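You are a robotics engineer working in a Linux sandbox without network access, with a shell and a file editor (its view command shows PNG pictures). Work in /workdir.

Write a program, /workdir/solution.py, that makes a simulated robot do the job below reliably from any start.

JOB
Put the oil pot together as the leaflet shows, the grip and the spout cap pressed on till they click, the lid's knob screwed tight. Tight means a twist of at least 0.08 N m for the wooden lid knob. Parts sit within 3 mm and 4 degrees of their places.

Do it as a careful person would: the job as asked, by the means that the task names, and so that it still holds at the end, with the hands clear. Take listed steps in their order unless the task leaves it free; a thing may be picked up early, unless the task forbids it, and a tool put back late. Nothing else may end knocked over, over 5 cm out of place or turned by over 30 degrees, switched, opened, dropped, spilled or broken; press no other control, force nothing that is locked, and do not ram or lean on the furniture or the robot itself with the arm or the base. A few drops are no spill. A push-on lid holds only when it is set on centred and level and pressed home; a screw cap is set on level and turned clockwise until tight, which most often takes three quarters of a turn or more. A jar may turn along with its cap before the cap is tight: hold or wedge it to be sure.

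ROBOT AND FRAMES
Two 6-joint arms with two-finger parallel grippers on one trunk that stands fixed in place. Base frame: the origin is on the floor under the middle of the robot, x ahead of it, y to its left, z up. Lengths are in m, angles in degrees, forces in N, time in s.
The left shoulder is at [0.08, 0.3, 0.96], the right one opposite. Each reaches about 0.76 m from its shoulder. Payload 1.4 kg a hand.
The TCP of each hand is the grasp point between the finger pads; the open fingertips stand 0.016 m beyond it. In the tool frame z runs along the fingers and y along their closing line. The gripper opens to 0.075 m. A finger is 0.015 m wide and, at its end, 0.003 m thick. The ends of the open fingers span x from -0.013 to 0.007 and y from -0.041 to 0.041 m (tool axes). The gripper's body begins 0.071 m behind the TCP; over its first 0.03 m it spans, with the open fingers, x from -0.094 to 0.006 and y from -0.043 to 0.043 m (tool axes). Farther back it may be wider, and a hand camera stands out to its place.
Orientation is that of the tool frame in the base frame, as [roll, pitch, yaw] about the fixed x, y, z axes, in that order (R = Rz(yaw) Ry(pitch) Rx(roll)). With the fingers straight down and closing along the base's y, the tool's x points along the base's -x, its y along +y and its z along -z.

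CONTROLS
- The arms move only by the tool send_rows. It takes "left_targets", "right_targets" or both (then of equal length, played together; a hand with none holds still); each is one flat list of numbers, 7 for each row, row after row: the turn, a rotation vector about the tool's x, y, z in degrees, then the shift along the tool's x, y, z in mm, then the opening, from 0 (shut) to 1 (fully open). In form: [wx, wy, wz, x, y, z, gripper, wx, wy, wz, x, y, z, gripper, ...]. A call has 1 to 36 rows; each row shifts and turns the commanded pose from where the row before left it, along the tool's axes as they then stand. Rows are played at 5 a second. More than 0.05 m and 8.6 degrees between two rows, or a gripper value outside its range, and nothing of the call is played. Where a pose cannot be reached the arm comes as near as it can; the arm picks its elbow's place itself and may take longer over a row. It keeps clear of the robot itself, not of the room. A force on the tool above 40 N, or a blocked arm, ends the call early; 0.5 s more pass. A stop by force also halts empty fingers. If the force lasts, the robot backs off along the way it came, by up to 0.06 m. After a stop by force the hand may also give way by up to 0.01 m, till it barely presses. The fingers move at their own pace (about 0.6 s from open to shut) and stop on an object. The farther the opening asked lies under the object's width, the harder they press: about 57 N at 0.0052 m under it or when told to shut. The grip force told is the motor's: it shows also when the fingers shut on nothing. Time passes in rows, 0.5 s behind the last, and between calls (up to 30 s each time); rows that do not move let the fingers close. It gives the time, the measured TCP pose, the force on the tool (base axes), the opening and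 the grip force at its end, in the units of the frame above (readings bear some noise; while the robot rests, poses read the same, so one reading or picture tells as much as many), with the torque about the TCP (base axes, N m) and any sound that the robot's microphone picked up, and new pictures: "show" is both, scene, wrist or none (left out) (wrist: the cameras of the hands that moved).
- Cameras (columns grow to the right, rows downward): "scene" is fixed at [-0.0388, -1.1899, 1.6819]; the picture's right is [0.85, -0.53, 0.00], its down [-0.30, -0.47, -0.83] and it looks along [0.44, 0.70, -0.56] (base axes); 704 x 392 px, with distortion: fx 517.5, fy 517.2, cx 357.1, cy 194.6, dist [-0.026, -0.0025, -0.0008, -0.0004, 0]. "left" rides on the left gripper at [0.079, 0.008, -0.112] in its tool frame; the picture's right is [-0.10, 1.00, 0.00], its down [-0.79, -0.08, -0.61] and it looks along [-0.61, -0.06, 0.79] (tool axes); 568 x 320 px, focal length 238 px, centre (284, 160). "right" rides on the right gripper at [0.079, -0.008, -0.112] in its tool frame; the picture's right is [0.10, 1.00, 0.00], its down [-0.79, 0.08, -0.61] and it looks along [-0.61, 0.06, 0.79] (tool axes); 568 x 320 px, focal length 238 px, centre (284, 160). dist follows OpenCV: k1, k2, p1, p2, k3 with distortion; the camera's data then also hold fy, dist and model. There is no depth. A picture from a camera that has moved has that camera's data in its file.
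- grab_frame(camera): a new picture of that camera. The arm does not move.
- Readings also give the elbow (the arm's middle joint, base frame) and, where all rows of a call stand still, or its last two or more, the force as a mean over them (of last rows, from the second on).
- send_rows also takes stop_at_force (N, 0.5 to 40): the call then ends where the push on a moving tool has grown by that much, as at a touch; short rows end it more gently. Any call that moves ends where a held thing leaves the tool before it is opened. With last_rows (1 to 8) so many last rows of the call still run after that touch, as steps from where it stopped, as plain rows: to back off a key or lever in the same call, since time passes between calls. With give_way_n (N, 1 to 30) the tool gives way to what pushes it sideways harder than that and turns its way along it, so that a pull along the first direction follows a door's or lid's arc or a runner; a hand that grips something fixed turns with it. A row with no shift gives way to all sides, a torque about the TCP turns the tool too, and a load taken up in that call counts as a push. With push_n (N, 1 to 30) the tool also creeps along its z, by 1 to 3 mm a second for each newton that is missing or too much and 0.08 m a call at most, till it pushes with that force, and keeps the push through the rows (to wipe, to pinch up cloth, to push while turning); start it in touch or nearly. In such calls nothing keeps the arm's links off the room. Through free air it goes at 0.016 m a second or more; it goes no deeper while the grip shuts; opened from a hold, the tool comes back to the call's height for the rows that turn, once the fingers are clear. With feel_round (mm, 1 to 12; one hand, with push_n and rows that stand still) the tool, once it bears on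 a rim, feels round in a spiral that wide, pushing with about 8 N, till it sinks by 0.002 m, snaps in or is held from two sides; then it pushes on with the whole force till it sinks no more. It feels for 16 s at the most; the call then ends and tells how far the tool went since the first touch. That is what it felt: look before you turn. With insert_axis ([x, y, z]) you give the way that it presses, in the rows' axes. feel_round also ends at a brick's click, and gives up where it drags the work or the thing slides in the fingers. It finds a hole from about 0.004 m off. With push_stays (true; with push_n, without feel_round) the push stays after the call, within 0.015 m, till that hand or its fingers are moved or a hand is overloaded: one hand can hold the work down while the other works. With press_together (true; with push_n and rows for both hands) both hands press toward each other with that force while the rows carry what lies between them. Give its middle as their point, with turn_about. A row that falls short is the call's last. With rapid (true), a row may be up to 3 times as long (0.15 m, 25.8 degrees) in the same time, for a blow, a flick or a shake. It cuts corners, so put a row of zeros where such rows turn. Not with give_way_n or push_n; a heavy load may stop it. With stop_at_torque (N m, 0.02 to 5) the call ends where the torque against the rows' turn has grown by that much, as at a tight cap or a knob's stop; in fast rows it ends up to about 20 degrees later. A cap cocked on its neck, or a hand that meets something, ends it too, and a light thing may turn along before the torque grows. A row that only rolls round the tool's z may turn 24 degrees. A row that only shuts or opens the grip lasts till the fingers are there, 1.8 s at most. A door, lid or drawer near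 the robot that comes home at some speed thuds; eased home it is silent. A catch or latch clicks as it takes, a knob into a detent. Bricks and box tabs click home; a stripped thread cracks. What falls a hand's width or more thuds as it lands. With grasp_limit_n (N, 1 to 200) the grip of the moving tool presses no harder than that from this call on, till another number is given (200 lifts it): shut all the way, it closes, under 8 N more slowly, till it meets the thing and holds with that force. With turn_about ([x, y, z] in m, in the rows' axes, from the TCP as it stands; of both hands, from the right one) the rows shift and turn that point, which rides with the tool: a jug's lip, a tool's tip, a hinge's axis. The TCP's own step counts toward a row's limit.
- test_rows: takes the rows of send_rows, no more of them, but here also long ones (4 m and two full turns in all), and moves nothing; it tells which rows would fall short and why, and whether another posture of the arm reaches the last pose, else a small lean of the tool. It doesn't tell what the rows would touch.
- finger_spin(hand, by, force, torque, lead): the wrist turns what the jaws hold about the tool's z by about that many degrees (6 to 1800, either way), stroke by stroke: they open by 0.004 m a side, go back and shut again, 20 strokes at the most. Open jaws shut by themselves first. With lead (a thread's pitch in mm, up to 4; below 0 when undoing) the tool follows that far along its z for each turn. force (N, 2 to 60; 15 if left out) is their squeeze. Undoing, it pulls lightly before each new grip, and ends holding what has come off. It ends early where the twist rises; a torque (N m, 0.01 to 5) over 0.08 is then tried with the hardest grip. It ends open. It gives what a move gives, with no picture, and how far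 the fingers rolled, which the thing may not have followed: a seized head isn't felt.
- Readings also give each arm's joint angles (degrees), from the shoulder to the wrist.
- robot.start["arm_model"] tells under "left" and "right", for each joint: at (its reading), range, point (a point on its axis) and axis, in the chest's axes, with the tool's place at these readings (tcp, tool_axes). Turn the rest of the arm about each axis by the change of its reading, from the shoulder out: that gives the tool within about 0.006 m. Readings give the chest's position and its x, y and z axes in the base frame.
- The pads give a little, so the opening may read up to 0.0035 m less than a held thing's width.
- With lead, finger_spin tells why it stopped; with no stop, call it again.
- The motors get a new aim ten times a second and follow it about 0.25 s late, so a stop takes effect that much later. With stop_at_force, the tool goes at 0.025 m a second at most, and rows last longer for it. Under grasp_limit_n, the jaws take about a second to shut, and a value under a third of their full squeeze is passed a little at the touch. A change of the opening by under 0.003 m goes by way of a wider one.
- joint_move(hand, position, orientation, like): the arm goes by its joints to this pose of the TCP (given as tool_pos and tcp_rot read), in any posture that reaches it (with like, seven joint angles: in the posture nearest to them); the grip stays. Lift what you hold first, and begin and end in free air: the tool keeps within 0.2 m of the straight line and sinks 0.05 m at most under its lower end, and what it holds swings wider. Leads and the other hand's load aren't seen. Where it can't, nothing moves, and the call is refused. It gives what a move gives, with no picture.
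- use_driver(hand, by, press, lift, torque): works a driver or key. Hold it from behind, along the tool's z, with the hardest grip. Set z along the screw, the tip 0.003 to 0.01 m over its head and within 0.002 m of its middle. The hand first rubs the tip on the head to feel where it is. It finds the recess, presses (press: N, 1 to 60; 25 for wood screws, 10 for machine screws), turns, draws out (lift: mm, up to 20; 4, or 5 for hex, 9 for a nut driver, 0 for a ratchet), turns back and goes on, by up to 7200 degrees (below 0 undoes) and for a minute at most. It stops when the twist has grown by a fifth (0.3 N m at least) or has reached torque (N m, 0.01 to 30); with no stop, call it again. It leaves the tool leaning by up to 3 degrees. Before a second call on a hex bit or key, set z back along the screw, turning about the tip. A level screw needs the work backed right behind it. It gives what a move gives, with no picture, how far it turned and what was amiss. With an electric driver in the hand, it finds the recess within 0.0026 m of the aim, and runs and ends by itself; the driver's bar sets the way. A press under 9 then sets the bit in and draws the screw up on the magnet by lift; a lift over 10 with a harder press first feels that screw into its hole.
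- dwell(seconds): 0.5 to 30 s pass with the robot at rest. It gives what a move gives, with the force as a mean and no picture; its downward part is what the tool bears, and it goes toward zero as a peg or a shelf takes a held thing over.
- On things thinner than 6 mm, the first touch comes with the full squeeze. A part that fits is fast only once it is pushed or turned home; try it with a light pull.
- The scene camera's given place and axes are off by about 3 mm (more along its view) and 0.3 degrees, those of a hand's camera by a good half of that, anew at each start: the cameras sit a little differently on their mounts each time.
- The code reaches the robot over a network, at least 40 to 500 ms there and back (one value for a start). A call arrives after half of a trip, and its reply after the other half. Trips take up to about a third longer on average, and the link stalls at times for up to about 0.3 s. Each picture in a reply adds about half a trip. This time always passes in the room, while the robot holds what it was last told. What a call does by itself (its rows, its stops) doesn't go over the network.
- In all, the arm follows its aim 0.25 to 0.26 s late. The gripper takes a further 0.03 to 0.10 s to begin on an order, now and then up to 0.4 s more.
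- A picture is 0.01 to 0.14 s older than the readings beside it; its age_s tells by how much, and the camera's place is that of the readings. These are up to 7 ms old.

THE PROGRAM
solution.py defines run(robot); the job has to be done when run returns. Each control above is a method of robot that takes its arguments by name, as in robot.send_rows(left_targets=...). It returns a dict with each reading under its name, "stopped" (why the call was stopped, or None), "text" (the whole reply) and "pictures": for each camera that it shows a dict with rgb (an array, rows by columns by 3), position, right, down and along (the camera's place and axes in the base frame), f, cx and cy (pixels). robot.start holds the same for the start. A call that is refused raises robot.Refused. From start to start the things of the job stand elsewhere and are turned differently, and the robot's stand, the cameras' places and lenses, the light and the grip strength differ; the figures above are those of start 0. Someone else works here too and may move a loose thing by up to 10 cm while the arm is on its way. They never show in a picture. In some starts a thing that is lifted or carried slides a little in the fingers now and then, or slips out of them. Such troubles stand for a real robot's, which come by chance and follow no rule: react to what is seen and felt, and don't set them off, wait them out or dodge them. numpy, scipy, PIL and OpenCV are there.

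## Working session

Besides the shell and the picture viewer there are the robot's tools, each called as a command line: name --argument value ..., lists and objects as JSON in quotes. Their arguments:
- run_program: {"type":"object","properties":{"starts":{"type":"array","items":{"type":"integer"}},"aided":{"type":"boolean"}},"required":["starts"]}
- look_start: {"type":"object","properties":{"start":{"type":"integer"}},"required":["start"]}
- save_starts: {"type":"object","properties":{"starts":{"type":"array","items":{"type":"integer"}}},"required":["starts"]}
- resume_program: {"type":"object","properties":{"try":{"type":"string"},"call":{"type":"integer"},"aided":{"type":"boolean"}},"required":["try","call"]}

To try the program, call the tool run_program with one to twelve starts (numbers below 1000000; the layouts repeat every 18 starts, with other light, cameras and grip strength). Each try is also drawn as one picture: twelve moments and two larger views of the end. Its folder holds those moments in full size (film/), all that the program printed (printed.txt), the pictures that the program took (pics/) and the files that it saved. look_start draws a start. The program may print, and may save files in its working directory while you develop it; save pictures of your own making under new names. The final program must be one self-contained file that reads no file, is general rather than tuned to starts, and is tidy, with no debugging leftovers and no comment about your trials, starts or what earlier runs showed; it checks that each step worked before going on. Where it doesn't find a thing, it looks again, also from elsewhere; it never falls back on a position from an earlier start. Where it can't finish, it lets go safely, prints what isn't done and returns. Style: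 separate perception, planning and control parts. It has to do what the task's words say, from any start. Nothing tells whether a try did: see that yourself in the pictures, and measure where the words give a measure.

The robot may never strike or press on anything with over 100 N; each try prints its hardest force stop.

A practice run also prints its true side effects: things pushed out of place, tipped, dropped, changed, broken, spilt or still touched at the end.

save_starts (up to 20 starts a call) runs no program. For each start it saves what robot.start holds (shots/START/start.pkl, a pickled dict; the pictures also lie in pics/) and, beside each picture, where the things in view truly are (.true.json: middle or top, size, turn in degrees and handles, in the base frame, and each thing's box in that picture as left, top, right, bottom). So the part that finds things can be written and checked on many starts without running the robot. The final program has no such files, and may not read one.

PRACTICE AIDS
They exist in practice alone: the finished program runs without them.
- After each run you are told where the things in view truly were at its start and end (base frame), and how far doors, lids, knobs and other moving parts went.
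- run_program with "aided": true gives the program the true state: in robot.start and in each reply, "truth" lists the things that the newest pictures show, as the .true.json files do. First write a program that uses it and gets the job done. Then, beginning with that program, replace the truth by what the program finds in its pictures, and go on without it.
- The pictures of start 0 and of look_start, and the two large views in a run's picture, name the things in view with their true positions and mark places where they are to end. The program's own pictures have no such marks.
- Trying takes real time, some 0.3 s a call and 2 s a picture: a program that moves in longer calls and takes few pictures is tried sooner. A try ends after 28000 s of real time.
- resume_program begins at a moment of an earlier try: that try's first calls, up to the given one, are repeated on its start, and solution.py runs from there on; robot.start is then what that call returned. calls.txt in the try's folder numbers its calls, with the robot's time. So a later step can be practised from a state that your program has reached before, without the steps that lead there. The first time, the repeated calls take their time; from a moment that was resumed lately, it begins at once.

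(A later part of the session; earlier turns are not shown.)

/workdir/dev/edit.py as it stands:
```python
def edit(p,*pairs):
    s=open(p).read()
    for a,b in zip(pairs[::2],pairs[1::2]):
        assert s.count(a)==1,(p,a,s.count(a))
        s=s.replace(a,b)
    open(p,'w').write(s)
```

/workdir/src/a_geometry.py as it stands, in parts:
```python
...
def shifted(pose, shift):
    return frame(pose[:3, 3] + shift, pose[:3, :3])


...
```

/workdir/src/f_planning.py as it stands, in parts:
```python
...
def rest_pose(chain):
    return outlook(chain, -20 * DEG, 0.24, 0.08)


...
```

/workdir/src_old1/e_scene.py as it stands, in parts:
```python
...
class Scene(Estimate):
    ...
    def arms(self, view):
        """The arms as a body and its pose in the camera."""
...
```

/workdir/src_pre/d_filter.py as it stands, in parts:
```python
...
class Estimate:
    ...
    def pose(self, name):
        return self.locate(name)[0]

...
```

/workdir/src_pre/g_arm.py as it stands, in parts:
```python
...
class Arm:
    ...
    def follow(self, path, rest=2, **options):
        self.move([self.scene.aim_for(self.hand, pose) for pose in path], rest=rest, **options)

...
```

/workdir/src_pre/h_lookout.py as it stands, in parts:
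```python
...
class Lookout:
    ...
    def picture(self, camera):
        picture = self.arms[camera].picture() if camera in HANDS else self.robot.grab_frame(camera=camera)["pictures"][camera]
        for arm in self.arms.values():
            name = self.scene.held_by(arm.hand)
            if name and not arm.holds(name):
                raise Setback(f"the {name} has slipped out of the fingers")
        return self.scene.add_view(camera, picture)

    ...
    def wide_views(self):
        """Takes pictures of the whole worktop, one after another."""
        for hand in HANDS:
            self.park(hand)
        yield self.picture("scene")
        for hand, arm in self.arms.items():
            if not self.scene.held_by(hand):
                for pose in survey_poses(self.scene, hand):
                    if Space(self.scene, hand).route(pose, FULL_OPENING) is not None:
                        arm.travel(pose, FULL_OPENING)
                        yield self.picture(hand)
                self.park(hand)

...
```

```bash
cd /workdir && python - <<'E'
import sys; sys.path.insert(0,'dev')
from edit import edit
edit('src/h_lookout.py',"""        for hand, arm in self.arms.items():
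            arm.follow([shifted(arm.pose, [-0.02, 0, max(0.95 - arm.pose[2, 3], 0)]), rest_pose(scene.chains[hand])])
""","""        for arm in self.arms.values():
            if arm.pose[2, 3] < 0.95:
                arm.follow([shifted(arm.pose, [-0.02, 0, 0.96 - arm.pose[2, 3]])], rest=0)
""")
E
cat src/d_filter.py; grep -n -E "PUSH|SLID" runs/022_*/trace.txt | cut -c1-150
```

```text
# ======================================================================================
# Perception: where the hands, the cameras and the parts truly are
# ======================================================================================

Reading = namedtuple("Reading", "pose joints opening force slack")


def read_hand(reply, hand):
    axes = Rotation.from_euler("xyz", reply[hand + "_tcp_rot"], degrees=True).as_matrix()
    return Reading(frame(reply[hand + "_tool_pos"], axes), np.radians(reply[hand + "_joint angles"])[Chain.JOINTS],
                   reply[hand + "_gripper_width"], np.array(reply.get(hand + "_mean force", reply[hand + "_force"])),
                   np.zeros(6))


def spread(level, height, tilt, yaw):
    """Standard deviations of a pose, from mm and degrees."""
    return np.array([level * MM, level * MM, height * MM, tilt * DEG, tilt * DEG, yaw * DEG])


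class Estimate:
    """A Kalman filter over the arms' joint errors, the cameras' mounts and the poses of the parts.

    A part's pose is kept relative to its carrier: the room (None), a hand or another part.
    """

    PLAY = np.array([0.06, 0.05, 0.07, 0.09, 0.09, 0.09]) * DEG
    BACKLASH = np.array([0.07, 0.0, 0.0, 0.0, 0.025, 0.025]) * DEG

    def __init__(self, chains):
        self.chains = chains
        blocks = {"scene": spread(3, 6, 0.35, 0.35)}
        for hand in HANDS:
            blocks[hand, "foot"] = spread(4.5, 3, 0.35, 0.2)
            blocks[hand, "offset"] = np.array([0.4, 0.5, 0.7, 2.5, 2.0, 3.0]) * DEG
            blocks[hand, "sag"] = np.full(3, 0.8 * DEG)
            blocks[hand, "play"] = self.PLAY
            blocks[hand] = spread(2, 2.5, 0.25, 0.25)
        blocks.update({name: spread(1, 1, 1, 1) for name in SHAPES})
        ends = np.cumsum([len(block) for block in blocks.values()])
        self.at = {key: slice(end - len(block), end) for (key, block), end in zip(blocks.items(), ends)}
        self.mean = np.zeros(ends[-1])
        root = np.diag(np.concatenate(list(blocks.values())))
        for hand in HANDS:
            foot, wrist = self.at[hand, "foot"].start, self.at[hand, "offset"].start + 3
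            root[foot, wrist] = 0.22 * root[wrist, wrist]  # the readings err more in angle than in place
            self.mean[foot + 4] = -0.9 * DEG
            self.mean[self.at[hand, "sag"]] = np.array([1.5, 0.4, 1.3]) * DEG
        self.covariance = root @ root.T
        self.readings, self.local, self.carrier = {}, {}, {}

    def note(self, reply):
        """Takes up new readings; the play of the joints is forgotten as they move."""
        readings = {hand: read_hand(reply, hand) for hand in HANDS}
        for hand, before in self.readings.items():
            moved = readings[hand].joints - before.joints
            readings[hand].slack[:] = np.clip(before.slack - moved, -self.BACKLASH, self.BACKLASH)
            kept = np.exp(-0.02 - np.abs(moved).max() / (8 * DEG))
            self.fade((hand, "play"), kept, self.PLAY * np.sqrt(1 - kept ** 2))
        self.readings = readings

    def fade(self, key, kept, deviation):
        at = self.at[key]
        self.mean[at] *= kept
        self.covariance[at] *= np.reshape(kept, (-1, 1))
        self.covariance[:, at] *= kept
        self.covariance[at, at] += np.diag(deviation ** 2) if deviation.ndim == 1 else deviation @ deviation.T

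    def place(self, name, carrier, local, deviation):
        """Starts the part's pose afresh."""
        self.carrier[name], self.local[name] = carrier, local
        self.fade(name, 0.0, deviation)

    def loosen(self, name, deviation):
        self.fade(name, 1.0, deviation)

    def relax(self, name, local, kept, deviation):
        """Keeps only these shares of how the part's pose differs from the given one."""
        self.local[name] = local @ step_to_pose(pose_to_step(inverse(local) @ self.local[name]) * kept)
        self.fade(name, kept, deviation)

    def turn(self, name, angle):
        """Turns the part about its own axis."""
        spin = upright((0, 0, 0), angle)
        self.local[name] = self.local[name] @ spin
        change = np.eye(len(self.mean))
        change[self.at[name], self.at[name]] = adjoint(inverse(spin))
        self.covariance = change @ self.covariance @ change.T

    def forget(self, name):
        self.local.pop(name, None)
        self.carrier.pop(name, None)

    def correction(self, hand, joints, slack=0.0):
        """What turns the hand's read pose into the true one, and its twists by the filter's state."""
        chain = self.chains[hand]
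        offset, play, sag = (self.at[hand, key] for key in ("offset", "play", "sag"))
        read, by_joint, _ = chain.forward(joints)
        levers = (skew(read[:3, 3]) @ by_joint[3:] - by_joint[:3])[2, 1:4]
        errors = self.mean[offset] + self.mean[play] + slack
        errors[1:4] += self.mean[sag] * levers
        true, by_joint, _ = chain.forward(joints + errors)
        foot, twists = self.adjusted((hand, "foot"), frame(chain.base), np.zeros((6, len(self.mean))))
        twists[:, offset] = twists[:, play] = by_joint
        twists[:, sag] = by_joint[:, 1:4] * levers
        return foot @ frame(-chain.base) @ true @ inverse(read), twists

    def joints_for(self, hand, pose):
        """About the joint angles that are read when the hand truly has this pose."""
        chain = self.chains[hand]
        foot = frame(chain.base) @ step_to_pose(self.mean[self.at[hand, "foot"]]) @ frame(-chain.base)
        joints = chain.solve(inverse(foot) @ pose) - self.mean[self.at[hand, "offset"]]
        reach = length((pose[:3, 3] - chain.base)[:2])
        joints[1:3] += self.mean[self.at[hand, "sag"]][:2] * [-reach, -0.7 * reach]
        return joints

    def aim_for(self, hand, pose):
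        """The pose that is read when the hand truly has this one."""
        return inverse(self.correction(hand, self.joints_for(hand, pose))[0]) @ pose

    def locate(self, name, readings=None):
        """Pose of a hand or part (None: the room) in the base frame, and its twists by the state."""
        if name is None:
            return np.eye(4), np.zeros((6, len(self.mean)))
        if name in HANDS:
            reading = (readings or self.readings)[name]
            change, twists = self.correction(name, reading.joints, reading.slack)
            return change @ reading.pose, twists
        pose, twists = self.locate(self.carrier[name], readings)
        return self.adjusted(name, pose @ self.local[name], twists)

    def locate_camera(self, view):
        if view.camera not in HANDS:
            return self.adjusted(view.camera, view.told_pose, self.locate(None)[1])
        pose, twists = self.locate(view.camera, view.readings)
        return self.adjusted(view.camera, pose @ inverse(view.readings[view.camera].pose) @ view.told_pose, twists)

    def adjusted(self, key, pose, twists):
        pose = pose @ step_to_pose(self.mean[self.at[key]])
        twists[:, self.at[key]] = adjoint(pose)
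        return pose, twists

    @staticmethod
    def relative(viewer, thing):
        return inverse(viewer[0]) @ thing[0], adjoint(inverse(thing[0])) @ (thing[1] - viewer[1])

    def in_view(self, view, name):
        return self.relative(self.locate_camera(view), self.locate(name, view.readings))

    def pose(self, name):
        return self.locate(name)[0]

    def fuse(self, view, name, fit, gate):
        """Takes up a fit, unless it is more surprising (chi square) than the gate. Tells whether it did."""
        floor = np.diag(spread(1, 1, 0, 0) * length(fit.pose[:3, 3]) * 0.8 + spread(0, 0, 0.15, 0.1)) ** 2
        damping = np.linalg.inv(np.eye(6) + fit.information @ floor)
        information, gradient = damping @ fit.information, damping @ fit.gradient
        before = self.mean
        for _ in range(3):
            pose, twists = self.in_view(view, name)
            residual = gradient - information @ (pose_to_step(inverse(fit.pose) @ pose) + twists @ (before - self.mean))
            shared = self.covariance @ twists.T
            gain = np.linalg.inv(np.eye(6) + information @ twists @ shared)
            pull = gain @ residual
            self.mean = before + shared @ pull
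        self.surprise = pull @ twists @ shared @ pull
        if self.surprise > gate:
            self.mean = before
            return False
        self.covariance = self.covariance - shared @ gain @ information @ shared.T
        self.covariance = (self.covariance + self.covariance.T) / 2
        for part in self.local:
            self.local[part] = self.local[part] @ step_to_pose(self.mean[self.at[part]])
            self.mean[self.at[part]] = 0
        return True


runs/022_start100/trace.txt:403:[519 942s 1994r] SLIDE lid [583.8 -61.5 906.8]
runs/022_start100/trace.txt:414:[542 977s 2054r] SLID True lid [581.5 -63.4 906.3]
runs/022_start100/trace.txt:431:[551 1000s 2087r] SLIDE strainer [583.  -62.2 887.7]
runs/022_start100/trace.txt:432:[551 1000s 2087r] SLID False strainer [583.  -62.2 887.7]
runs/022_start100/trace.txt:438:[565 1019s 2122r] PUSHED True
runs/022_start105/trace.txt:367:[467 820s 1613r] SLIDE strainer [496.9 -48.1 887.8]
runs/022_start105/trace.txt:377:[488 843s 1661r] SLID True strainer [496.9 -51.4 887.7]
runs/022_start105/trace.txt:395:[498 879s 1714r] SLIDE lid [496.9 -49.7 907. ]
runs/022_start105/trace.txt:406:[518 910s 1787r] SLID True lid [496.7 -51.7 906.5]
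runs/022_start108/trace.txt:351:[486 907s 1677r] SLIDE strainer [ 522.  -179.3  887.8]
runs/022_start108/trace.txt:362:[507 944s 1758r] SLID True strainer [ 520.2 -182.2  887.5]
runs/022_start109/trace.txt:342:[405 731s 1422r] SLIDE strainer [496.2  12.4 887.6]
runs/022_start109/trace.txt:353:[423 761s 1486r] SLID True strainer [494.2  13.1 887.5]
runs/022_start109/trace.txt:370:[432 786s 1523r] SLIDE lid [494.9  14.2 906.7]
runs/022_start109/trace.txt:381:[453 817s 1594r] SLID True lid [493.7  12.4 906.3]
runs/022_start120/trace.txt:383:[484 869s 1639r] SLIDE strainer [502.3 -95.2 887.8]
runs/022_start120/trace.txt:394:[500 899s 1704r] SLID True strainer [502.3 -97.6 887.5]
runs/022_start120/trace.txt:411:[509 925s 1746r] SLIDE lid [501.4 -94.5 907.1]
runs/022_start120/trace.txt:422:[528 958s 1809r] SLID True lid [502.1 -98.1 906.3]
runs/022_start135/trace.txt:369:[451 814s 1538r] SLIDE strainer [401.   48.8 888. ]
runs/022_start135/trace.txt:380:[467 843s 1593r] SLID True strainer [401.1  46.7 887.6]
runs/022_start135/trace.txt:397:[476 869s 1634r] SLIDE lid [401.6  47.9 907.2]
runs/022_start135/trace.txt:408:[497 902s 1707r] SLID True lid [400.5  46.3 906.4]
runs/022_start147/trace.txt:391:[462 937s 1792r] SLIDE lid [515.9  -1.2 907. ]
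runs/022_start147/trace.txt:402:[483 974s 1862r] SLID True lid [513.6  -4.9 906.3]
runs/022_start152/trace.txt:336:[408 837s 1530r] SLIDE strainer [ 500.2 -134.   887.9]
runs/022_start152/trace.txt:347:[424 871s 1607r] SLID True strainer [ 500.6 -135.   887.7]
runs/022_start152/trace.txt:364:[433 898s 1649r] SLIDE lid [ 499.  -133.   907.2]
runs/022_start152/trace.txt:375:[451 932s 1713r] SLID True lid [ 500.7 -135.3  906.5]
runs/022_start152/trace.txt:392:[460 959s 1760r] SLIDE strainer [ 500.2 -133.6  888.1]
runs/022_start152/trace.txt:403:[474 989s 1813r] SLID True strainer [ 501.  -134.5  887.7]
runs/022_start5/trace.txt:353:[436 808s 1532r] SLIDE strainer [447.1 -49.5 888. ]
runs/022_start5/trace.txt:363:[453 829s 1584r] SLID True strainer [446.4 -51.1 887.6]
runs/022_start5/trace.txt:381:[463 866s 1639r] SLIDE lid [445.5 -48.1 907.2]
runs/022_start5/trace.txt:392:[485 901s 1719r] SLID True lid [445.5 -51.4 906.4]
runs/022_start6/trace.txt:362:[478 866s 1776r] SLIDE lid [543.9 -36.4 907. ]
runs/022_start6/trace.txt:373:[505 904s 1865r] SLID True lid [540.2 -39.  906.5]
```

```bash
cd /workdir && cat > mk.sh <<'E'
#!/bin/sh
cd /workdir; cat src/[a-z]_*.py > solution.py; [ $# -eq 0 ] && sed -i 's/self\.surprise/surprise/' solution.py
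for f in "$@"; do cat dev/$f.py >> solution.py; done; python -m py_compile solution.py
E
./mk.sh; grep -n surprise solution.py; python -m pyflakes solution.py 2>&1 | head; awk 'length>130' solution.py | wc -l; cp -r src src_024
```

```text
838:        surprise = pull @ twists @ shared @ pull
839:        if surprise > gate:
python3.13: No module named pyflakes
2
```

run_program --starts '[200,201,202,203,204,205,206,207,208,209,210,211]'

```text
start 200: the program ran to its end; ended at 955 s after 464 calls; force stops 0; side effects: none; picture: runs/024_start200/film.png
truly, at the start (base frame, m): oil pot middle [0.434, -0.001, 0.838], turned -19.0 degrees; filter cup middle [0.46, 0.195, 0.827], turned -90.0 degrees; charcoal cartridge middle [0.447, -0.331, 0.809], turned -90.0 degrees; mesh strainer middle [0.447, -0.205, 0.8], turned -90.0 degrees; oil pot lid middle [0.367, 0.41, 0.804], turned 23.0 degrees; wooden lid knob middle [0.33, -0.391, 0.801], turned 49.0 degrees; spout cap middle [0.322, 0.182, 0.797], turned -132.0 degrees; chilli middle [0.595, -0.3, 0.813], turned -96.0 degrees; chilli middle [0.635, -0.3, 0.812], turned -82.0 degrees; garlic bulb middle [0.7, -0.25, 0.828], turned -90.0 degrees; wooden board middle [0.7, -0.295, 0.791], turned 0.0 degrees; green prep board middle [0.42, 0.0, 0.784], turned -90.0 degrees; oil pot leaflet middle [0.665, -0.005, 0.9], turned -90.0 degrees; ginger root middle [0.79, -0.295, 0.816], turned -70.0 degrees; white bowl with a dark rim middle [0.63, 0.25, 0.81], turned -90.0 degrees; top drawer middle [0.521, 0.182, 0.672], slid to 0.0 (shut 0.0, open 0.475)
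truly, at the end (base frame, m): oil pot middle [0.435, 0.0, 0.838], turned -20.0 degrees; filter cup middle [0.429, 0.003, 0.871], turned -106.0 degrees; mesh strainer middle [0.424, -0.011, 0.9], turned -20.0 degrees; oil pot lid middle [0.429, 0.003, 0.924], turned -98.0 degrees; wooden lid knob middle [0.429, 0.003, 0.945], turned 90.0 degrees; wooden grip middle [0.519, -0.031, 0.843], turned -131.0 degrees; spout cap middle [0.349, 0.031, 0.879], turned -170.0 degrees; chilli middle [0.595, -0.3, 0.813], turned -96.0 degrees; right knob of the stove middle [0.575, 0.6, 0.832], turned to 0.0 degrees (shut 0.0, open 160.0); chilli middle [0.635, -0.3, 0.812], turned -82.0 degrees; white bowl with a dark rim middle [0.63, 0.25, 0.81], turned -90.0 degrees; top drawer middle [0.521, 0.182, 0.672], slid to 0.0 (shut 0.0, open 0.475)
truly, parts that move: top drawer slides from 0 (shut) to 475 (open) mm: 0 at the start, 0 to 0 on the way, 0 at the end; right knob of the stove turns from 0 (shut) to 160 (open) degrees: 0 at the start, 0 to 0 on the way, 0 at the end; second drawer slides from 0 (shut) to 475 (open) mm: 0 at the start, 0 to 0 on the way, 0 at the end; third drawer slides from 0 (shut) to 475 (open) mm: 0 at the start, 0 to 0 on the way, 0 at the end; dry goods cupboard door turns from 0 (shut) to 108 (open) degrees: 0 at the start, 0 to 0 on the way, 0 at the end
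Done: find the parts.
Done: put the grip on.
Done: put the cap on.
Done: put the cup on.
Done: put the cartridge on.
Done: put the strainer on.
Done: put the lid on.
Done: put the knob on.
Done: screw the knob tight.
Done: set the strainer and the lid straight.
The oil pot is put together.

start 201: the program ran to its end; ended at 1048 s after 544 calls; force stops 0; side effects: none; picture: runs/024_start201/film.png
truly, at the start (base frame, m): oil pot middle [0.516, 0.001, 0.838], turned 71.0 degrees; filter cup middle [0.539, 0.194, 0.827], turned 89.0 degrees; charcoal cartridge middle [0.373, -0.244, 0.809], turned -168.0 degrees; mesh strainer middle [0.498, -0.33, 0.8], turned 78.0 degrees; oil pot lid middle [0.409, 0.35, 0.805], turned -73.0 degrees; wooden lid knob middle [0.371, -0.17, 0.801], turned 95.0 degrees; wooden grip middle [0.367, -0.032, 0.821], turned 52.0 degrees; spout cap middle [0.399, 0.017, 0.797], turned 111.0 degrees; chilli middle [0.645, -0.3, 0.813], turned -96.0 degrees; white bowl with a dark rim middle [0.68, 0.25, 0.81], turned -90.0 degrees; chilli middle [0.685, -0.3, 0.812], turned -82.0 degrees; top drawer middle [0.571, 0.182, 0.672], slid to 0.0 (shut 0.0, open 0.475); green prep board middle [0.47, 0.0, 0.784], turned -90.0 degrees; garlic bulb middle [0.75, -0.25, 0.828], turned -90.0 degrees; wooden board middle [0.75, -0.295, 0.791], turned 0.0 degrees; right knob of the stove middle [0.625, 0.6, 0.832], turned to 0.0 degrees (shut 0.0, open 160.0)
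truly, at the end (base frame, m): oil pot middle [0.518, 0.001, 0.838], turned 72.0 degrees; filter cup middle [0.515, -0.005, 0.871], turned 62.0 degrees; mesh strainer middle [0.528, -0.009, 0.9], turned 71.0 degrees; oil pot lid middle [0.516, -0.006, 0.924], turned -127.0 degrees; wooden lid knob middle [0.516, -0.006, 0.945], turned 113.0 degrees; wooden grip middle [0.547, 0.086, 0.843], turned 70.0 degrees; spout cap middle [0.489, -0.085, 0.879], turned 68.0 degrees; chilli middle [0.645, -0.3, 0.813], turned -96.0 degrees; right knob of the stove middle [0.625, 0.6, 0.832], turned to 0.0 degrees (shut 0.0, open 160.0); chilli middle [0.685, -0.3, 0.812], turned -82.0 degrees
truly, parts that move: top drawer slides from 0 (shut) to 475 (open) mm: 0 at the start, 0 to 0 on the way, 0 at the end; right knob of the stove turns from 0 (shut) to 160 (open) degrees: 0 at the start, 0 to 0 on the way, 0 at the end; second drawer slides from 0 (shut) to 475 (open) mm: 0 at the start, 0 to 0 on the way, 0 at the end; dry goods cupboard door turns from 0 (shut) to 108 (open) degrees: 0 at the start, 0 to 0 on the way, 0 at the end
Done: find the parts.
Done: put the grip on.
Done: put the cap on.
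Done: put the cup on.
Done: put the cartridge on.
Done: put the strainer on.
Done: put the lid on.
Done: put the knob on.
Done: screw the knob tight.
Done: set the strainer and the lid straight.
The oil pot is put together.

start 202: the program ran to its end; ended at 1235 s after 596 calls; force stops 0; side effects: none; picture: runs/024_start202/film.png
truly, at the start (base frame, m): oil pot middle [0.462, -0.133, 0.838], turned 178.0 degrees; filter cup middle [0.504, 0.034, 0.827], turned -70.0 degrees; charcoal cartridge middle [0.505, -0.393, 0.809], turned -114.0 degrees; mesh strainer middle [0.497, -0.269, 0.8], turned -90.0 degrees; oil pot lid middle [0.453, 0.342, 0.805], turned -108.0 degrees; wooden lid knob middle [0.47, -0.458, 0.801], turned 145.0 degrees; wooden grip middle [0.368, 0.081, 0.821], turned 137.0 degrees; spout cap middle [0.396, 0.009, 0.797], turned -163.0 degrees; white bowl with a dark rim middle [0.68, 0.2, 0.81], turned -90.0 degrees
truly, at the end (base frame, m): oil pot middle [0.465, -0.133, 0.838], turned 179.0 degrees; filter cup middle [0.473, -0.133, 0.871], turned -78.0 degrees; mesh strainer middle [0.471, -0.12, 0.9], turned -180.0 degrees; oil pot lid middle [0.471, -0.133, 0.924], turned 147.0 degrees; wooden lid knob middle [0.471, -0.133, 0.945], turned 173.0 degrees; wooden grip middle [0.375, -0.131, 0.843], turned 118.0 degrees; chilli middle [0.645, -0.35, 0.813], turned -96.0 degrees; right knob of the stove middle [0.625, 0.55, 0.832], turned to 0.0 degrees (shut 0.0, open 160.0); green prep board middle [0.471, -0.064, 0.784], turned -90.0 degrees; chilli middle [0.685, -0.35, 0.812], turned -82.0 degrees
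truly, parts that move: right knob of the stove turns from 0 (shut) to 160 (open) degrees: 0 at the start, 0 to 0 on the way, 0 at the end; top drawer slides from 0 (shut) to 475 (open) mm: 0 at the start, 0 to 0 on the way, 0 at the end; dry goods cupboard door turns from 0 (shut) to 108 (open) degrees: 0 at the start, 0 to 0 on the way, 0 at the end; second drawer slides from 0 (shut) to 475 (open) mm: 0 at the start, 0 to 0 on the way, 0 at the end; third drawer slides from 0 (shut) to 475 (open) mm: 0 at the start, 0 to 0 on the way, 0 at the end
Done: find the parts.
Setback: the pot cannot be made out.
Setback: the pot cannot be made out.
Done: put the grip on.
Done: put the cap on.
Done: put the cup on.
Done: put the cartridge on.
Done: put the strainer on.
Done: put the lid on.
Done: put the knob on.
Done: screw the knob tight.
Setback: the top of the pot cannot be made out.
Setback: the top of the pot cannot be made out.
Setback: the top of the pot cannot be made out.
Done: set the strainer and the lid straight.
The oil pot is put together.

start 203: the program ran to its end; ended at 891 s after 478 calls; force stops 0; side effects: none; picture: runs/024_start203/film.png
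truly, at the start (base frame, m): oil pot middle [0.446, -0.057, 0.838], turned -89.0 degrees; filter cup middle [0.453, 0.145, 0.827], turned -89.0 degrees; charcoal cartridge middle [0.322, -0.242, 0.809], turned 46.0 degrees; mesh strainer middle [0.446, -0.254, 0.8], turned -178.0 degrees; oil pot lid middle [0.36, 0.309, 0.805], turned 26.0 degrees; wooden lid knob middle [0.429, -0.385, 0.801], turned 19.0 degrees; wooden grip middle [0.312, -0.11, 0.821], turned -82.0 degrees; spout cap middle [0.344, 0.133, 0.797], turned -113.0 degrees; green prep board middle [0.416, -0.05, 0.784], turned -89.0 degrees; white bowl with a dark rim middle [0.63, 0.2, 0.81], turned -90.0 degrees; right knob of the stove middle [0.575, 0.55, 0.832], turned to 0.0 degrees (shut 0.0, open 160.0)
truly, at the end (base frame, m): oil pot middle [0.447, -0.057, 0.838], turned -90.0 degrees; filter cup middle [0.447, -0.049, 0.871], turned -100.0 degrees; mesh strainer middle [0.435, -0.05, 0.9], turned -91.0 degrees; oil pot lid middle [0.448, -0.049, 0.924], turned -40.0 degrees; wooden lid knob middle [0.448, -0.049, 0.945], turned 37.0 degrees; wooden grip middle [0.447, -0.147, 0.843], turned -100.0 degrees; spout cap middle [0.448, 0.034, 0.879], turned -134.0 degrees; chilli middle [0.595, -0.35, 0.813], turned -96.0 degrees; right knob of the stove middle [0.575, 0.55, 0.832], turned to 0.0 degrees (shut 0.0, open 160.0); chilli middle [0.635, -0.35, 0.812], turned -82.0 degrees; green prep board middle [0.416, -0.05, 0.784], turned -89.0 degrees; white bowl with a dark rim middle [0.63, 0.2, 0.81], turned -90.0 degrees
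truly, parts that move: right knob of the stove turns from 0 (shut) to 160 (open) degrees: 0 at the start, 0 to 0 on the way, 0 at the end; top drawer slides from 0 (shut) to 475 (open) mm: 0 at the start, 0 to 0 on the way, 0 at the end; second drawer slides from 0 (shut) to 475 (open) mm: 0 at the start, 0 to 0 on the way, 0 at the end; third drawer slides from 0 (shut) to 475 (open) mm: 0 at the start, 0 to 0 on the way, 0 at the end; dry goods cupboard door turns from 0 (shut) to 108 (open) degrees: 0 at the start, 0 to 0 on the way, 0 at the end
Done: find the parts.
Done: put the grip on.
Setback: the fingers missed the cap.
Done: put the cap on.
Done: put the cup on.
Done: put the cartridge on.
Done: put the strainer on.
Done: put the lid on.
Done: put the knob on.
Done: screw the knob tight.
Done: set the strainer and the lid straight.
The oil pot is put together.

start 204: the program ran to its end; ended at 987 s after 523 calls; force stops 0; side effects: none; picture: runs/024_start204/film.png
truly, at the start (base frame, m): oil pot middle [0.531, -0.035, 0.838], turned 178.0 degrees; filter cup middle [0.56, 0.145, 0.827], turned -90.0 degrees; charcoal cartridge middle [0.427, -0.312, 0.809], turned -96.0 degrees; mesh strainer middle [0.552, -0.383, 0.8], turned -92.0 degrees; oil pot lid middle [0.508, 0.314, 0.805], turned -122.0 degrees; wooden lid knob middle [0.43, -0.409, 0.801], turned 34.0 degrees; wooden grip middle [0.451, 0.177, 0.821], turned -3.0 degrees; spout cap middle [0.428, -0.222, 0.797], turned 26.0 degrees; green prep board middle [0.52, -0.05, 0.784], turned -90.0 degrees; chilli middle [0.735, -0.35, 0.812], turned -82.0 degrees; wooden board middle [0.8, -0.345, 0.791], turned 0.0 degrees; oil pot leaflet middle [0.765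, -0.055, 0.9], turned -90.0 degrees; dry goods cupboard door middle [0.419, -0.296, 0.448], turned to 0.0 degrees (shut 0.0, open 108.0)
truly, at the end (base frame, m): oil pot middle [0.536, -0.036, 0.838], turned -180.0 degrees; filter cup middle [0.542, -0.035, 0.871], turned -95.0 degrees; mesh strainer middle [0.542, -0.023, 0.9], turned -180.0 degrees; oil pot lid middle [0.542, -0.037, 0.924], turned 177.0 degrees; wooden lid knob middle [0.542, -0.037, 0.945], turned 53.0 degrees; wooden grip middle [0.446, -0.037, 0.843], turned -15.0 degrees; spout cap middle [0.627, -0.035, 0.879], turned 40.0 degrees; right knob of the stove middle [0.675, 0.55, 0.832], turned to 0.0 degrees (shut 0.0, open 160.0)
truly, parts that move: dry goods cupboard door turns from 0 (shut) to 108 (open) degrees: 0 at the start, 0 to 0 on the way, 0 at the end; right knob of the stove turns from 0 (shut) to 160 (open) degrees: 0 at the start, 0 to 0 on the way, 0 at the end; top drawer slides from 0 (shut) to 475 (open) mm: 0 at the start, 0 to 0 on the way, 0 at the end; second drawer slides from 0 (shut) to 475 (open) mm: 0 at the start, 0 to 0 on the way, 0 at the end; third drawer slides from 0 (shut) to 475 (open) mm: 0 at the start, 0 to 0 on the way, 0 at the end
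Done: find the parts.
Done: put the grip on.
Done: put the cap on.
Done: put the cup on.
Done: put the cartridge on.
Done: put the strainer on.
Done: put the lid on.
Done: put the knob on.
Done: screw the knob tight.
Done: set the strainer and the lid straight.
The oil pot is put together.

start 205: the program ran to its end; ended at 944 s after 472 calls; force stops 0; side effects: none; picture: runs/024_start205/film.png
truly, at the start (base frame, m): oil pot middle [0.5, 0.043, 0.838], turned -90.0 degrees; filter cup middle [0.53, 0.228, 0.827], turned 173.0 degrees; charcoal cartridge middle [0.501, -0.259, 0.809], turned 77.0 degrees; mesh strainer middle [0.497, -0.155, 0.8], turned -90.0 degrees; oil pot lid middle [0.42, 0.457, 0.805], turned 26.0 degrees; wooden lid knob middle [0.423, -0.316, 0.801], turned 170.0 degrees; wooden grip middle [0.396, -0.119, 0.821], turned -178.0 degrees; spout cap middle [0.384, -0.215, 0.797], turned 43.0 degrees; chilli middle [0.645, -0.25, 0.813], turned -96.0 degrees; chilli middle [0.685, -0.25, 0.812], turned -82.0 degrees; green prep board middle [0.47, 0.05, 0.784], turned -90.0 degrees; wooden board middle [0.75, -0.245, 0.791], turned 0.0 degrees; garlic bulb middle [0.75, -0.2, 0.828], turned -90.0 degrees; dry goods cupboard door middle [0.369, -0.196, 0.448], turned to 0.0 degrees (shut 0.0, open 108.0); ginger root middle [0.84, -0.245, 0.816], turned -70.0 degrees
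truly, at the end (base frame, m): oil pot middle [0.501, 0.042, 0.838], turned -91.0 degrees; filter cup middle [0.502, 0.048, 0.871], turned 150.0 degrees; mesh strainer middle [0.487, 0.049, 0.9], turned -90.0 degrees; oil pot lid middle [0.501, 0.048, 0.924], turned -79.0 degrees; wooden lid knob middle [0.501, 0.048, 0.945], turned -164.0 degrees; wooden grip middle [0.5, -0.048, 0.843], turned 164.0 degrees; spout cap middle [0.502, 0.133, 0.879], turned 79.0 degrees; chilli middle [0.645, -0.25, 0.813], turned -96.0 degrees; green prep board middle [0.47, 0.05, 0.784], turned -90.0 degrees; white bowl with a dark rim middle [0.68, 0.3, 0.81], turned -90.0 degrees
truly, parts that move: dry goods cupboard door turns from 0 (shut) to 108 (open) degrees: 0 at the start, 0 to 0 on the way, 0 at the end; right knob of the stove turns from 0 (shut) to 160 (open) degrees: 0 at the start, 0 to 0 on the way, 0 at the end; top drawer slides from 0 (shut) to 475 (open) mm: 0 at the start, 0 to 0 on the way, 0 at the end; second drawer slides from 0 (shut) to 475 (open) mm: 0 at the start, 0 to 0 on the way, 0 at the end; third drawer slides from 0 (shut) to 475 (open) mm: 0 at the start, 0 to 0 on the way, 0 at the end
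Done: find the parts.
Done: put the grip on.
Done: put the cap on.
Done: put the cup on.
Done: put the cartridge on.
Done: put the strainer on.
Done: put the lid on.
Done: put the knob on.
Done: screw the knob tight.
Done: set the strainer and the lid straight.
The oil pot is put together.

start 206: the program ran to its end; ended at 172 s after 64 calls; force stops 0; side effects: none; picture: runs/024_start206/film.png
truly, at the start (base frame, m): oil pot middle [0.502, -0.143, 0.838], turned -90.0 degrees; filter cup middle [0.511, 0.059, 0.827], turned -90.0 degrees; charcoal cartridge middle [0.384, -0.343, 0.809], turned -79.0 degrees; mesh strainer middle [0.499, -0.341, 0.8], turned -90.0 degrees; oil pot lid middle [0.415, 0.259, 0.805], turned -108.0 degrees; wooden lid knob middle [0.53, -0.446, 0.801], turned 42.0 degrees; wooden grip middle [0.376, -0.084, 0.821], turned 169.0 degrees; spout cap middle [0.423, -0.423, 0.797], turned 98.0 degrees; green prep board middle [0.472, -0.136, 0.784], turned -90.0 degrees; right knob of the stove middle [0.625, 0.45, 0.832], turned to 0.0 degrees (shut 0.0, open 160.0)
truly, at the end (base frame, m): oil pot middle [0.502, -0.143, 0.838], turned -90.0 degrees; filter cup middle [0.511, 0.059, 0.827], turned -90.0 degrees; charcoal cartridge middle [0.384, -0.343, 0.809], turned -79.0 degrees; mesh strainer middle [0.485, -0.373, 0.8], turned -93.0 degrees; oil pot lid middle [0.415, 0.259, 0.805], turned -108.0 degrees; wooden lid knob middle [0.53, -0.446, 0.801], turned 42.0 degrees; wooden grip middle [0.502, -0.233, 0.843], turned 152.0 degrees; spout cap middle [0.423, -0.423, 0.797], turned 98.0 degrees; green prep board middle [0.472, -0.136, 0.784], turned -90.0 degrees; right knob of the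 stove middle [0.625, 0.45, 0.832], turned to 0.0 degrees (shut 0.0, open 160.0); chilli middle [0.645, -0.45, 0.813], turned -96.0 degrees; chilli middle [0.685, -0.45, 0.812], turned -82.0 degrees
truly, parts that move: right knob of the stove turns from 0 (shut) to 160 (open) degrees: 0 at the start, 0 to 0 on the way, 0 at the end; top drawer slides from 0 (shut) to 475 (open) mm: 0 at the start, 0 to 0 on the way, 0 at the end; second drawer slides from 0 (shut) to 475 (open) mm: 0 at the start, 0 to 0 on the way, 0 at the end; dry goods cupboard door turns from 0 (shut) to 108 (open) degrees: 0 at the start, 0 to 0 on the way, 0 at the end
Done: find the parts.
Done: put the grip on.
Setback: neither hand can get at the cap.
Setback: neither hand can get at the cap.
Setback: neither hand can get at the cap.
Setback: neither hand can get at the cap.
Setback: neither hand can get at the cap.
Setback: neither hand can get at the cap.
Setback: neither hand can get at the cap.
Setback: neither hand can get at the cap.
Setback: neither hand can get at the cap.
Setback: neither hand can get at the cap.
Setback: neither hand can get at the cap.
Setback: neither hand can get at the cap.
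Setback: neither hand can get at the cap.
Setback: neither hand can get at the cap.
Setback: neither hand can get at the cap.
Setback: neither hand can get at the cap.
Not done: put the cap on; put the cup on; put the cartridge on; put the strainer on; put the lid on; put the knob on; screw the knob tight; set the strainer and the lid straight.

start 207: the program ran to its end; ended at 849 s after 448 calls; force stops 0; side effects: none; picture: runs/024_start207/film.png
truly, at the start (base frame, m): oil pot middle [0.401, 0.04, 0.838], turned -90.0 degrees; filter cup middle [0.418, 0.23, 0.827], turned 76.0 degrees; charcoal cartridge middle [0.442, -0.234, 0.809], turned 150.0 degrees; mesh strainer middle [0.283, -0.193, 0.8], turned -27.0 degrees; oil pot lid middle [0.317, 0.431, 0.805], turned -144.0 degrees; wooden lid knob middle [0.289, -0.342, 0.801], turned -149.0 degrees; wooden grip middle [0.464, -0.104, 0.821], turned -151.0 degrees; spout cap middle [0.285, 0.031, 0.797], turned 129.0 degrees; chilli middle [0.545, -0.25, 0.813], turned -96.0 degrees; chilli middle [0.585, -0.25, 0.812], turned -82.0 degrees; wooden board middle [0.65, -0.245, 0.791], turned 0.0 degrees; garlic bulb middle [0.65, -0.2, 0.828], turned -90.0 degrees; green prep board middle [0.371, 0.048, 0.784], turned -90.0 degrees; ginger root middle [0.74, -0.245, 0.816], turned -70.0 degrees; white bowl with a dark rim middle [0.58, 0.3, 0.81], turned -90.0 degrees; oil pot leaflet middle [0.615, 0.045, 0.9], turned -90.0 degrees
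truly, at the end (base frame, m): oil pot middle [0.401, 0.041, 0.838], turned -91.0 degrees; filter cup middle [0.401, 0.047, 0.871], turned 44.0 degrees; mesh strainer middle [0.388, 0.048, 0.9], turned -90.0 degrees; oil pot lid middle [0.402, 0.049, 0.924], turned 136.0 degrees; wooden lid knob middle [0.402, 0.049, 0.945], turned -73.0 degrees; wooden grip middle [0.4, -0.049, 0.843], turned -158.0 degrees; spout cap middle [0.402, 0.132, 0.879], turned -172.0 degrees; chilli middle [0.545, -0.25, 0.813], turned -96.0 degrees; white bowl with a dark rim middle [0.58, 0.3, 0.81], turned -90.0 degrees; chilli middle [0.585, -0.25, 0.812], turned -82.0 degrees; top drawer middle [0.471, 0.232, 0.672], slid to 0.0 (shut 0.0, open 0.475); green prep board middle [0.371, 0.048, 0.784], turned -90.0 degrees; wooden board middle [0.65, -0.245, 0.791], turned 0.0 degrees; saucepan middle [0.652, 0.526, 0.967], turned -125.0 degrees; garlic bulb middle [0.65, -0.2, 0.828], turned -90.0 degrees
truly, parts that move: right knob of the stove turns from 0 (shut) to 160 (open) degrees: 0 at the start, 0 to 0 on the way, 0 at the end; top drawer slides from 0 (shut) to 475 (open) mm: 0 at the start, 0 to 0 on the way, 0 at the end; second drawer slides from 0 (shut) to 475 (open) mm: 0 at the start, 0 to 0 on the way, 0 at the end; dry goods cupboard door turns from 0 (shut) to 108 (open) degrees: 0 at the start, 0 to 0 on the way, 0 at the end
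Done: find the parts.
Done: put the grip on.
Done: put the cap on.
Done: put the cup on.
Done: put the cartridge on.
Done: put the strainer on.
Done: put the lid on.
Done: put the knob on.
Done: screw the knob tight.
Done: set the strainer and the lid straight.
The oil pot is put together.

start 208: the program ran to its end; ended at 1346 s after 661 calls; force stops 0; side effects: none; picture: runs/024_start208/film.png
truly, at the start (base frame, m): oil pot middle [0.578, -0.061, 0.838], turned 100.0 degrees; filter cup middle [0.541, 0.193, 0.827], turned -174.0 degrees; charcoal cartridge middle [0.437, -0.463, 0.806], turned 19.0 degrees; mesh strainer middle [0.562, -0.397, 0.8], turned 16.0 degrees; oil pot lid middle [0.52, 0.361, 0.804], turned 75.0 degrees; wooden lid knob middle [0.421, -0.215, 0.801], turned 102.0 degrees; wooden grip middle [0.543, -0.241, 0.821], turned -11.0 degrees; spout cap middle [0.391, -0.065, 0.791], turned 90.0 degrees
truly, at the end (base frame, m): oil pot middle [0.582, -0.058, 0.838], turned 99.0 degrees; filter cup middle [0.584, -0.064, 0.871], turned 158.0 degrees; mesh strainer middle [0.596, -0.063, 0.9], turned 99.0 degrees; oil pot lid middle [0.584, -0.066, 0.924], turned 14.0 degrees; wooden lid knob middle [0.584, -0.066, 0.945], turned 114.0 degrees; wooden grip middle [0.568, 0.031, 0.843], turned -33.0 degrees; spout cap middle [0.597, -0.148, 0.879], turned 0.0 degrees; chilli middle [0.695, -0.35, 0.813], turned -96.0 degrees
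truly, parts that move: right knob of the stove turns from 0 (shut) to 160 (open) degrees: 0 at the start, 0 to 0 on the way, 0 at the end; top drawer slides from 0 (shut) to 475 (open) mm: 0 at the start, 0 to 0 on the way, 0 at the end; dry goods cupboard door turns from 0 (shut) to 108 (open) degrees: 0 at the start, 0 to 0 on the way, 0 at the end; second drawer slides from 0 (shut) to 475 (open) mm: 0 at the start, 0 to 0 on the way, 0 at the end; third drawer slides from 0 (shut) to 475 (open) mm: 0 at the start, 0 to 0 on the way, 0 at the end
Done: find the parts.
Setback: the grip does not go on.
Done: put the grip on.
Setback: the cap cannot be made out.
Done: put the cap on.
Done: put the cup on.
Setback: the cartridge does not go in.
Done: put the cartridge on.
Setback: the strainer does not go in.
Setback: the strainer does not go in.
Setback: something is under the strainer.
Done: put the strainer on.
Done: put the lid on.
Done: put the knob on.
Done: screw the knob tight.
Done: set the strainer and the lid straight.
The oil pot is put together.

start 209: the program ran to its end; ended at 1547 s after 793 calls; force stops 0; side effects: none; picture: runs/024_start209/film.png
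truly, at the start (base frame, m): oil pot middle [0.55, -0.007, 0.838], turned -90.0 degrees; filter cup middle [0.559, 0.195, 0.827], turned -90.0 degrees; charcoal cartridge middle [0.429, -0.212, 0.809], turned 175.0 degrees; mesh strainer middle [0.549, -0.205, 0.8], turned -90.0 degrees; oil pot lid middle [0.465, 0.392, 0.805], turned -68.0 degrees; wooden lid knob middle [0.568, -0.422, 0.795], turned 153.0 degrees; wooden grip middle [0.436, 0.057, 0.821], turned 72.0 degrees; spout cap middle [0.396, -0.002, 0.789], turned -60.0 degrees; chilli middle [0.695, -0.3, 0.813], turned -96.0 degrees; green prep board middle [0.52, 0.0, 0.784], turned -90.0 degrees; chilli middle [0.735, -0.3, 0.812], turned -82.0 degrees; wooden board middle [0.8, -0.295, 0.791], turned 0.0 degrees; dry goods cupboard door middle [0.419, -0.246, 0.448], turned to 0.0 degrees (shut 0.0, open 108.0)
truly, at the end (base frame, m): oil pot middle [0.564, 0.022, 0.838], turned -122.0 degrees; filter cup middle [0.569, 0.026, 0.871], turned -176.0 degrees; mesh strainer middle [0.56, 0.032, 0.9], turned -122.0 degrees; oil pot lid middle [0.572, 0.024, 0.924], turned -140.0 degrees; wooden lid knob middle [0.572, 0.024, 0.945], turned -119.0 degrees; wooden grip middle [0.516, -0.054, 0.843], turned 9.0 degrees; spout cap middle [0.612, 0.099, 0.879], turned -67.0 degrees
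truly, parts that move: dry goods cupboard door turns from 0 (shut) to 108 (open) degrees: 0 at the start, 0 to 0 on the way, 0 at the end; right knob of the stove turns from 0 (shut) to 160 (open) degrees: 0 at the start, 0 to 0 on the way, 0 at the end; top drawer slides from 0 (shut) to 475 (open) mm: 0 at the start, 0 to 0 on the way, 0 at the end; second drawer slides from 0 (shut) to 475 (open) mm: 0 at the start, 0 to 0 on the way, 0 at the end; third drawer slides from 0 (shut) to 475 (open) mm: 0 at the start, 0 to 0 on the way, 0 at the end; right pan cupboard door turns from 0 (shut) to 108 (open) degrees: 0 at the start, 0 to 0 on the way, 0 at the end
Done: find the parts.
Done: put the grip on.
Done: put the cap on.
Setback: the cup does not go in.
Done: put the cup on.
Done: put the cartridge on.
Done: put the strainer on.
Done: put the lid on.
Done: put the knob on.
Done: screw the knob tight.
Setback: the top of the pot cannot be made out.
Setback: the top of the pot cannot be made out.
Setback: the top of the pot cannot be made out.
Setback: the top of the pot cannot be made out.
Setback: the top of the pot cannot be made out.
Setback: the top of the pot cannot be made out.
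Setback: the top of the pot cannot be made out.
Setback: the top of the pot cannot be made out.
Setback: the top of the pot cannot be made out.
Setback: the top of the pot cannot be made out.
Setback: the top of the pot cannot be made out.
Setback: the top of the pot cannot be made out.
Setback: the top of the pot cannot be made out.
Setback: the top of the pot cannot be made out.
Setback: the top of the pot cannot be made out.
Setback: the top of the pot cannot be made out.
Not done: set the strainer and the lid straight.

start 210: the program ran to its end; ended at 352 s after 185 calls; force stops 0; side effects: none; picture: runs/024_start210/film.png
truly, at the start (base frame, m): oil pot middle [0.5, -0.107, 0.838], turned -90.0 degrees; filter cup middle [0.51, 0.095, 0.827], turned -90.0 degrees; charcoal cartridge middle [0.526, -0.468, 0.809], turned 108.0 degrees; mesh strainer middle [0.481, -0.322, 0.8], turned 19.0 degrees; oil pot lid middle [0.39, 0.267, 0.805], turned 63.0 degrees; wooden lid knob middle [0.393, -0.485, 0.801], turned -4.0 degrees; wooden grip middle [0.411, 0.158, 0.821], turned 51.0 degrees; spout cap middle [0.414, 0.097, 0.797], turned -32.0 degrees; green prep board middle [0.47, -0.1, 0.784], turned -90.0 degrees; right knob of the stove middle [0.625, 0.5, 0.832], turned to 0.0 degrees (shut 0.0, open 160.0)
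truly, at the end (base frame, m): oil pot middle [0.5, -0.107, 0.838], turned -90.0 degrees; filter cup middle [0.501, -0.1, 0.871], turned -93.0 degrees; charcoal cartridge middle [0.501, -0.099, 0.857], turned 123.0 degrees; mesh strainer middle [0.481, -0.322, 0.8], turned 19.0 degrees; oil pot lid middle [0.39, 0.267, 0.805], turned 63.0 degrees; wooden lid knob middle [0.393, -0.485, 0.801], turned -4.0 degrees; wooden grip middle [0.5, -0.197, 0.843], turned 14.0 degrees; spout cap middle [0.5, -0.016, 0.879], turned -68.0 degrees; right knob of the stove middle [0.625, 0.5, 0.832], turned to 0.0 degrees (shut 0.0, open 160.0); green prep board middle [0.47, -0.1, 0.784], turned -90.0 degrees; chilli middle [0.645, -0.4, 0.813], turned -96.0 degrees; chilli middle [0.685, -0.4, 0.812], turned -82.0 degrees
truly, parts that move: right knob of the stove turns from 0 (shut) to 160 (open) degrees: 0 at the start, 0 to 0 on the way, 0 at the end; top drawer slides from 0 (shut) to 475 (open) mm: 0 at the start, 0 to 0 on the way, 0 at the end; second drawer slides from 0 (shut) to 475 (open) mm: 0 at the start, 0 to 0 on the way, 0 at the end; third drawer slides from 0 (shut) to 475 (open) mm: 0 at the start, 0 to 0 on the way, 0 at the end; dry goods cupboard door turns from 0 (shut) to 108 (open) degrees: 0 at the start, 0 to 0 on the way, 0 at the end
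Done: find the parts.
Done: put the grip on.
Done: put the cap on.
Done: put the cup on.
Setback: the cartridge is not where it was.
Setback: neither hand can get at the cartridge.
Setback: neither hand can get at the cartridge.
Setback: neither hand can get at the cartridge.
Setback: neither hand can get at the cartridge.
Setback: neither hand can get at the cartridge.
Setback: neither hand can get at the cartridge.
Setback: neither hand can get at the cartridge.
Setback: neither hand can get at the cartridge.
Setback: neither hand can get at the cartridge.
Setback: neither hand can get at the cartridge.
Setback: neither hand can get at the cartridge.
Setback: neither hand can get at the cartridge.
Setback: neither hand can get at the cartridge.
Setback: neither hand can get at the cartridge.
Not done: put the cartridge on; put the strainer on; put the lid on; put the knob on; screw the knob tight; set the strainer and the lid straight.

start 211: the program ran to its end; ended at 1020 s after 511 calls; force stops 0; side effects: none; picture: runs/024_start211/film.png
truly, at the start (base frame, m): oil pot middle [0.55, -0.057, 0.838], turned -90.0 degrees; filter cup middle [0.548, 0.149, 0.827], turned 86.0 degrees; charcoal cartridge middle [0.56, -0.409, 0.809], turned -81.0 degrees; mesh strainer middle [0.547, -0.255, 0.8], turned -90.0 degrees; oil pot lid middle [0.442, 0.338, 0.805], turned 79.0 degrees; wooden lid knob middle [0.445, -0.271, 0.801], turned -107.0 degrees; wooden grip middle [0.442, -0.026, 0.821], turned -27.0 degrees; spout cap middle [0.447, 0.036, 0.797], turned -74.0 degrees
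truly, at the end (base frame, m): oil pot middle [0.552, -0.057, 0.838], turned -91.0 degrees; filter cup middle [0.553, -0.048, 0.871], turned 68.0 degrees; mesh strainer middle [0.539, -0.049, 0.9], turned -90.0 degrees; oil pot lid middle [0.553, -0.05, 0.924], turned 8.0 degrees; wooden lid knob middle [0.553, -0.05, 0.945], turned -99.0 degrees; wooden grip middle [0.55, -0.147, 0.843], turned -22.0 degrees; spout cap middle [0.554, 0.034, 0.879], turned -63.0 degrees
truly, parts that move: right knob of the stove turns from 0 (shut) to 160 (open) degrees: 0 at the start, 0 to 0 on the way, 0 at the end; top drawer slides from 0 (shut) to 475 (open) mm: 0 at the start, 0 to 0 on the way, 0 at the end; second drawer slides from 0 (shut) to 475 (open) mm: 0 at the start, 0 to 0 on the way, 0 at the end; third drawer slides from 0 (shut) to 475 (open) mm: 0 at the start, 0 to 0 on the way, 0 at the end; dry goods cupboard door turns from 0 (shut) to 108 (open) degrees: 0 at the start, 0 to 0 on the way, 0 at the end; right pan cupboard door turns from 0 (shut) to 108 (open) degrees: 0 at the start, 0 to 0 on the way, 0 at the end
Done: find the parts.
Done: put the grip on.
Done: put the cap on.
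Done: put the cup on.
Done: put the cartridge on.
Done: put the strainer on.
Done: put the lid on.
Done: put the knob on.
Done: screw the knob tight.
Done: set the strainer and the lid straight.
The oil pot is put together.
```

```bash
cd /workdir; ls runs/024_start206 runs/024_start206/pics | head -70; head -c 1500 runs/024_start206/calls.txt; cat runs/024_start206/pics/$(ls runs/024_start206/pics | grep json | tail -1)
```

```text
runs/024_start206:
calls.txt
film
film.png
pics
printed.txt
solution.py

runs/024_start206/pics:
000_left.json
000_left.png
000_right.json
000_right.png
000_scene.json
000_scene.png
004_scene.json
004_scene.png
006_left.json
006_left.png
009_left.json
009_left.png
011_left.json
011_left.png
016_right.json
016_right.png
019_right.json
019_right.png
021_right.json
021_right.png
027_right.json
027_right.png
029_right.json
029_right.png
040_right.json
040_right.png
043_right.json
043_right.png
046_left.json
046_left.png
050_right.json
050_right.png
052_left.json
052_left.png
074_right.json
074_right.png
076_left.json
076_left.png
080_right.json
080_right.png
1 3.0 s send_rows
2 8.9 s send_rows
3 9.0 s grab_frame
4 12.1 s send_rows
5 12.9 s send_rows
6 16.6 s send_rows
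7 17.5 s send_rows
8 21.2 s send_rows
9 22.0 s send_rows
10 28.1 s send_rows
11 31.4 s send_rows
12 32.2 s send_rows
13 36.3 s send_rows
14 37.1 s send_rows
15 41.0 s send_rows
16 41.8 s send_rows
17 48.0 s send_rows
18 72.0 s send_rows
19 72.8 s send_rows
20 74.8 s send_rows
21 75.7 s send_rows
22 77.7 s send_rows
23 78.6 s send_rows
24 79.5 s send_rows
25 80.3 s send_rows
26 81.1 s send_rows
27 82.0 s send_rows
28 84.3 s send_rows
29 87.1 s send_rows
30 87.9 s send_rows
31 92.9 s send_rows
32 93.7 s send_rows
33 100.8 s send_rows
34 101.6 s send_rows
35 103.7 s send_rows
36 104.5 s send_rows
37 105.3 s send_rows
38 106.1 s send_rows
39 107.2 s send_rows
40 108.2 s send_rows
41 109.0 s send_rows
42 109.8 s send_rows
43 110.6 s send_rows
44 111.5 s send_rows
45 112.3 s send_rows
46 113.1 s send_rows
47 113.9 s send_rows
48 114.7 s send_rows
49 115.6 s send_rows
50 116.4 s send_rows
51 117.2 s send_rows
52 118.0 s send_rows
53 119.0 s send_rows
54 119.8 s send_rows
55 120.6 s send_rows
56 121.6 s send_rows
57 122.8 s send_rows
58 124.7 s send_rows
59 125.5 s send_rows
60 126.5 s send_rows
61 133.6 s send_rows
62 137.7 s send_rows
63 138.6 s send_rows
64 172.1 s send_rows
{"position": [0.3186, -0.3925, 0.9427], "right": [0.2202, 0.9734, -0.0627], "down": [0.5643, -0.0747, 0.8223], "along": [0.7957, -0.2164, -0.5657], "f": 237.5, "cx": 284.0, "cy": 160.0, "age_s": 0.037}
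```

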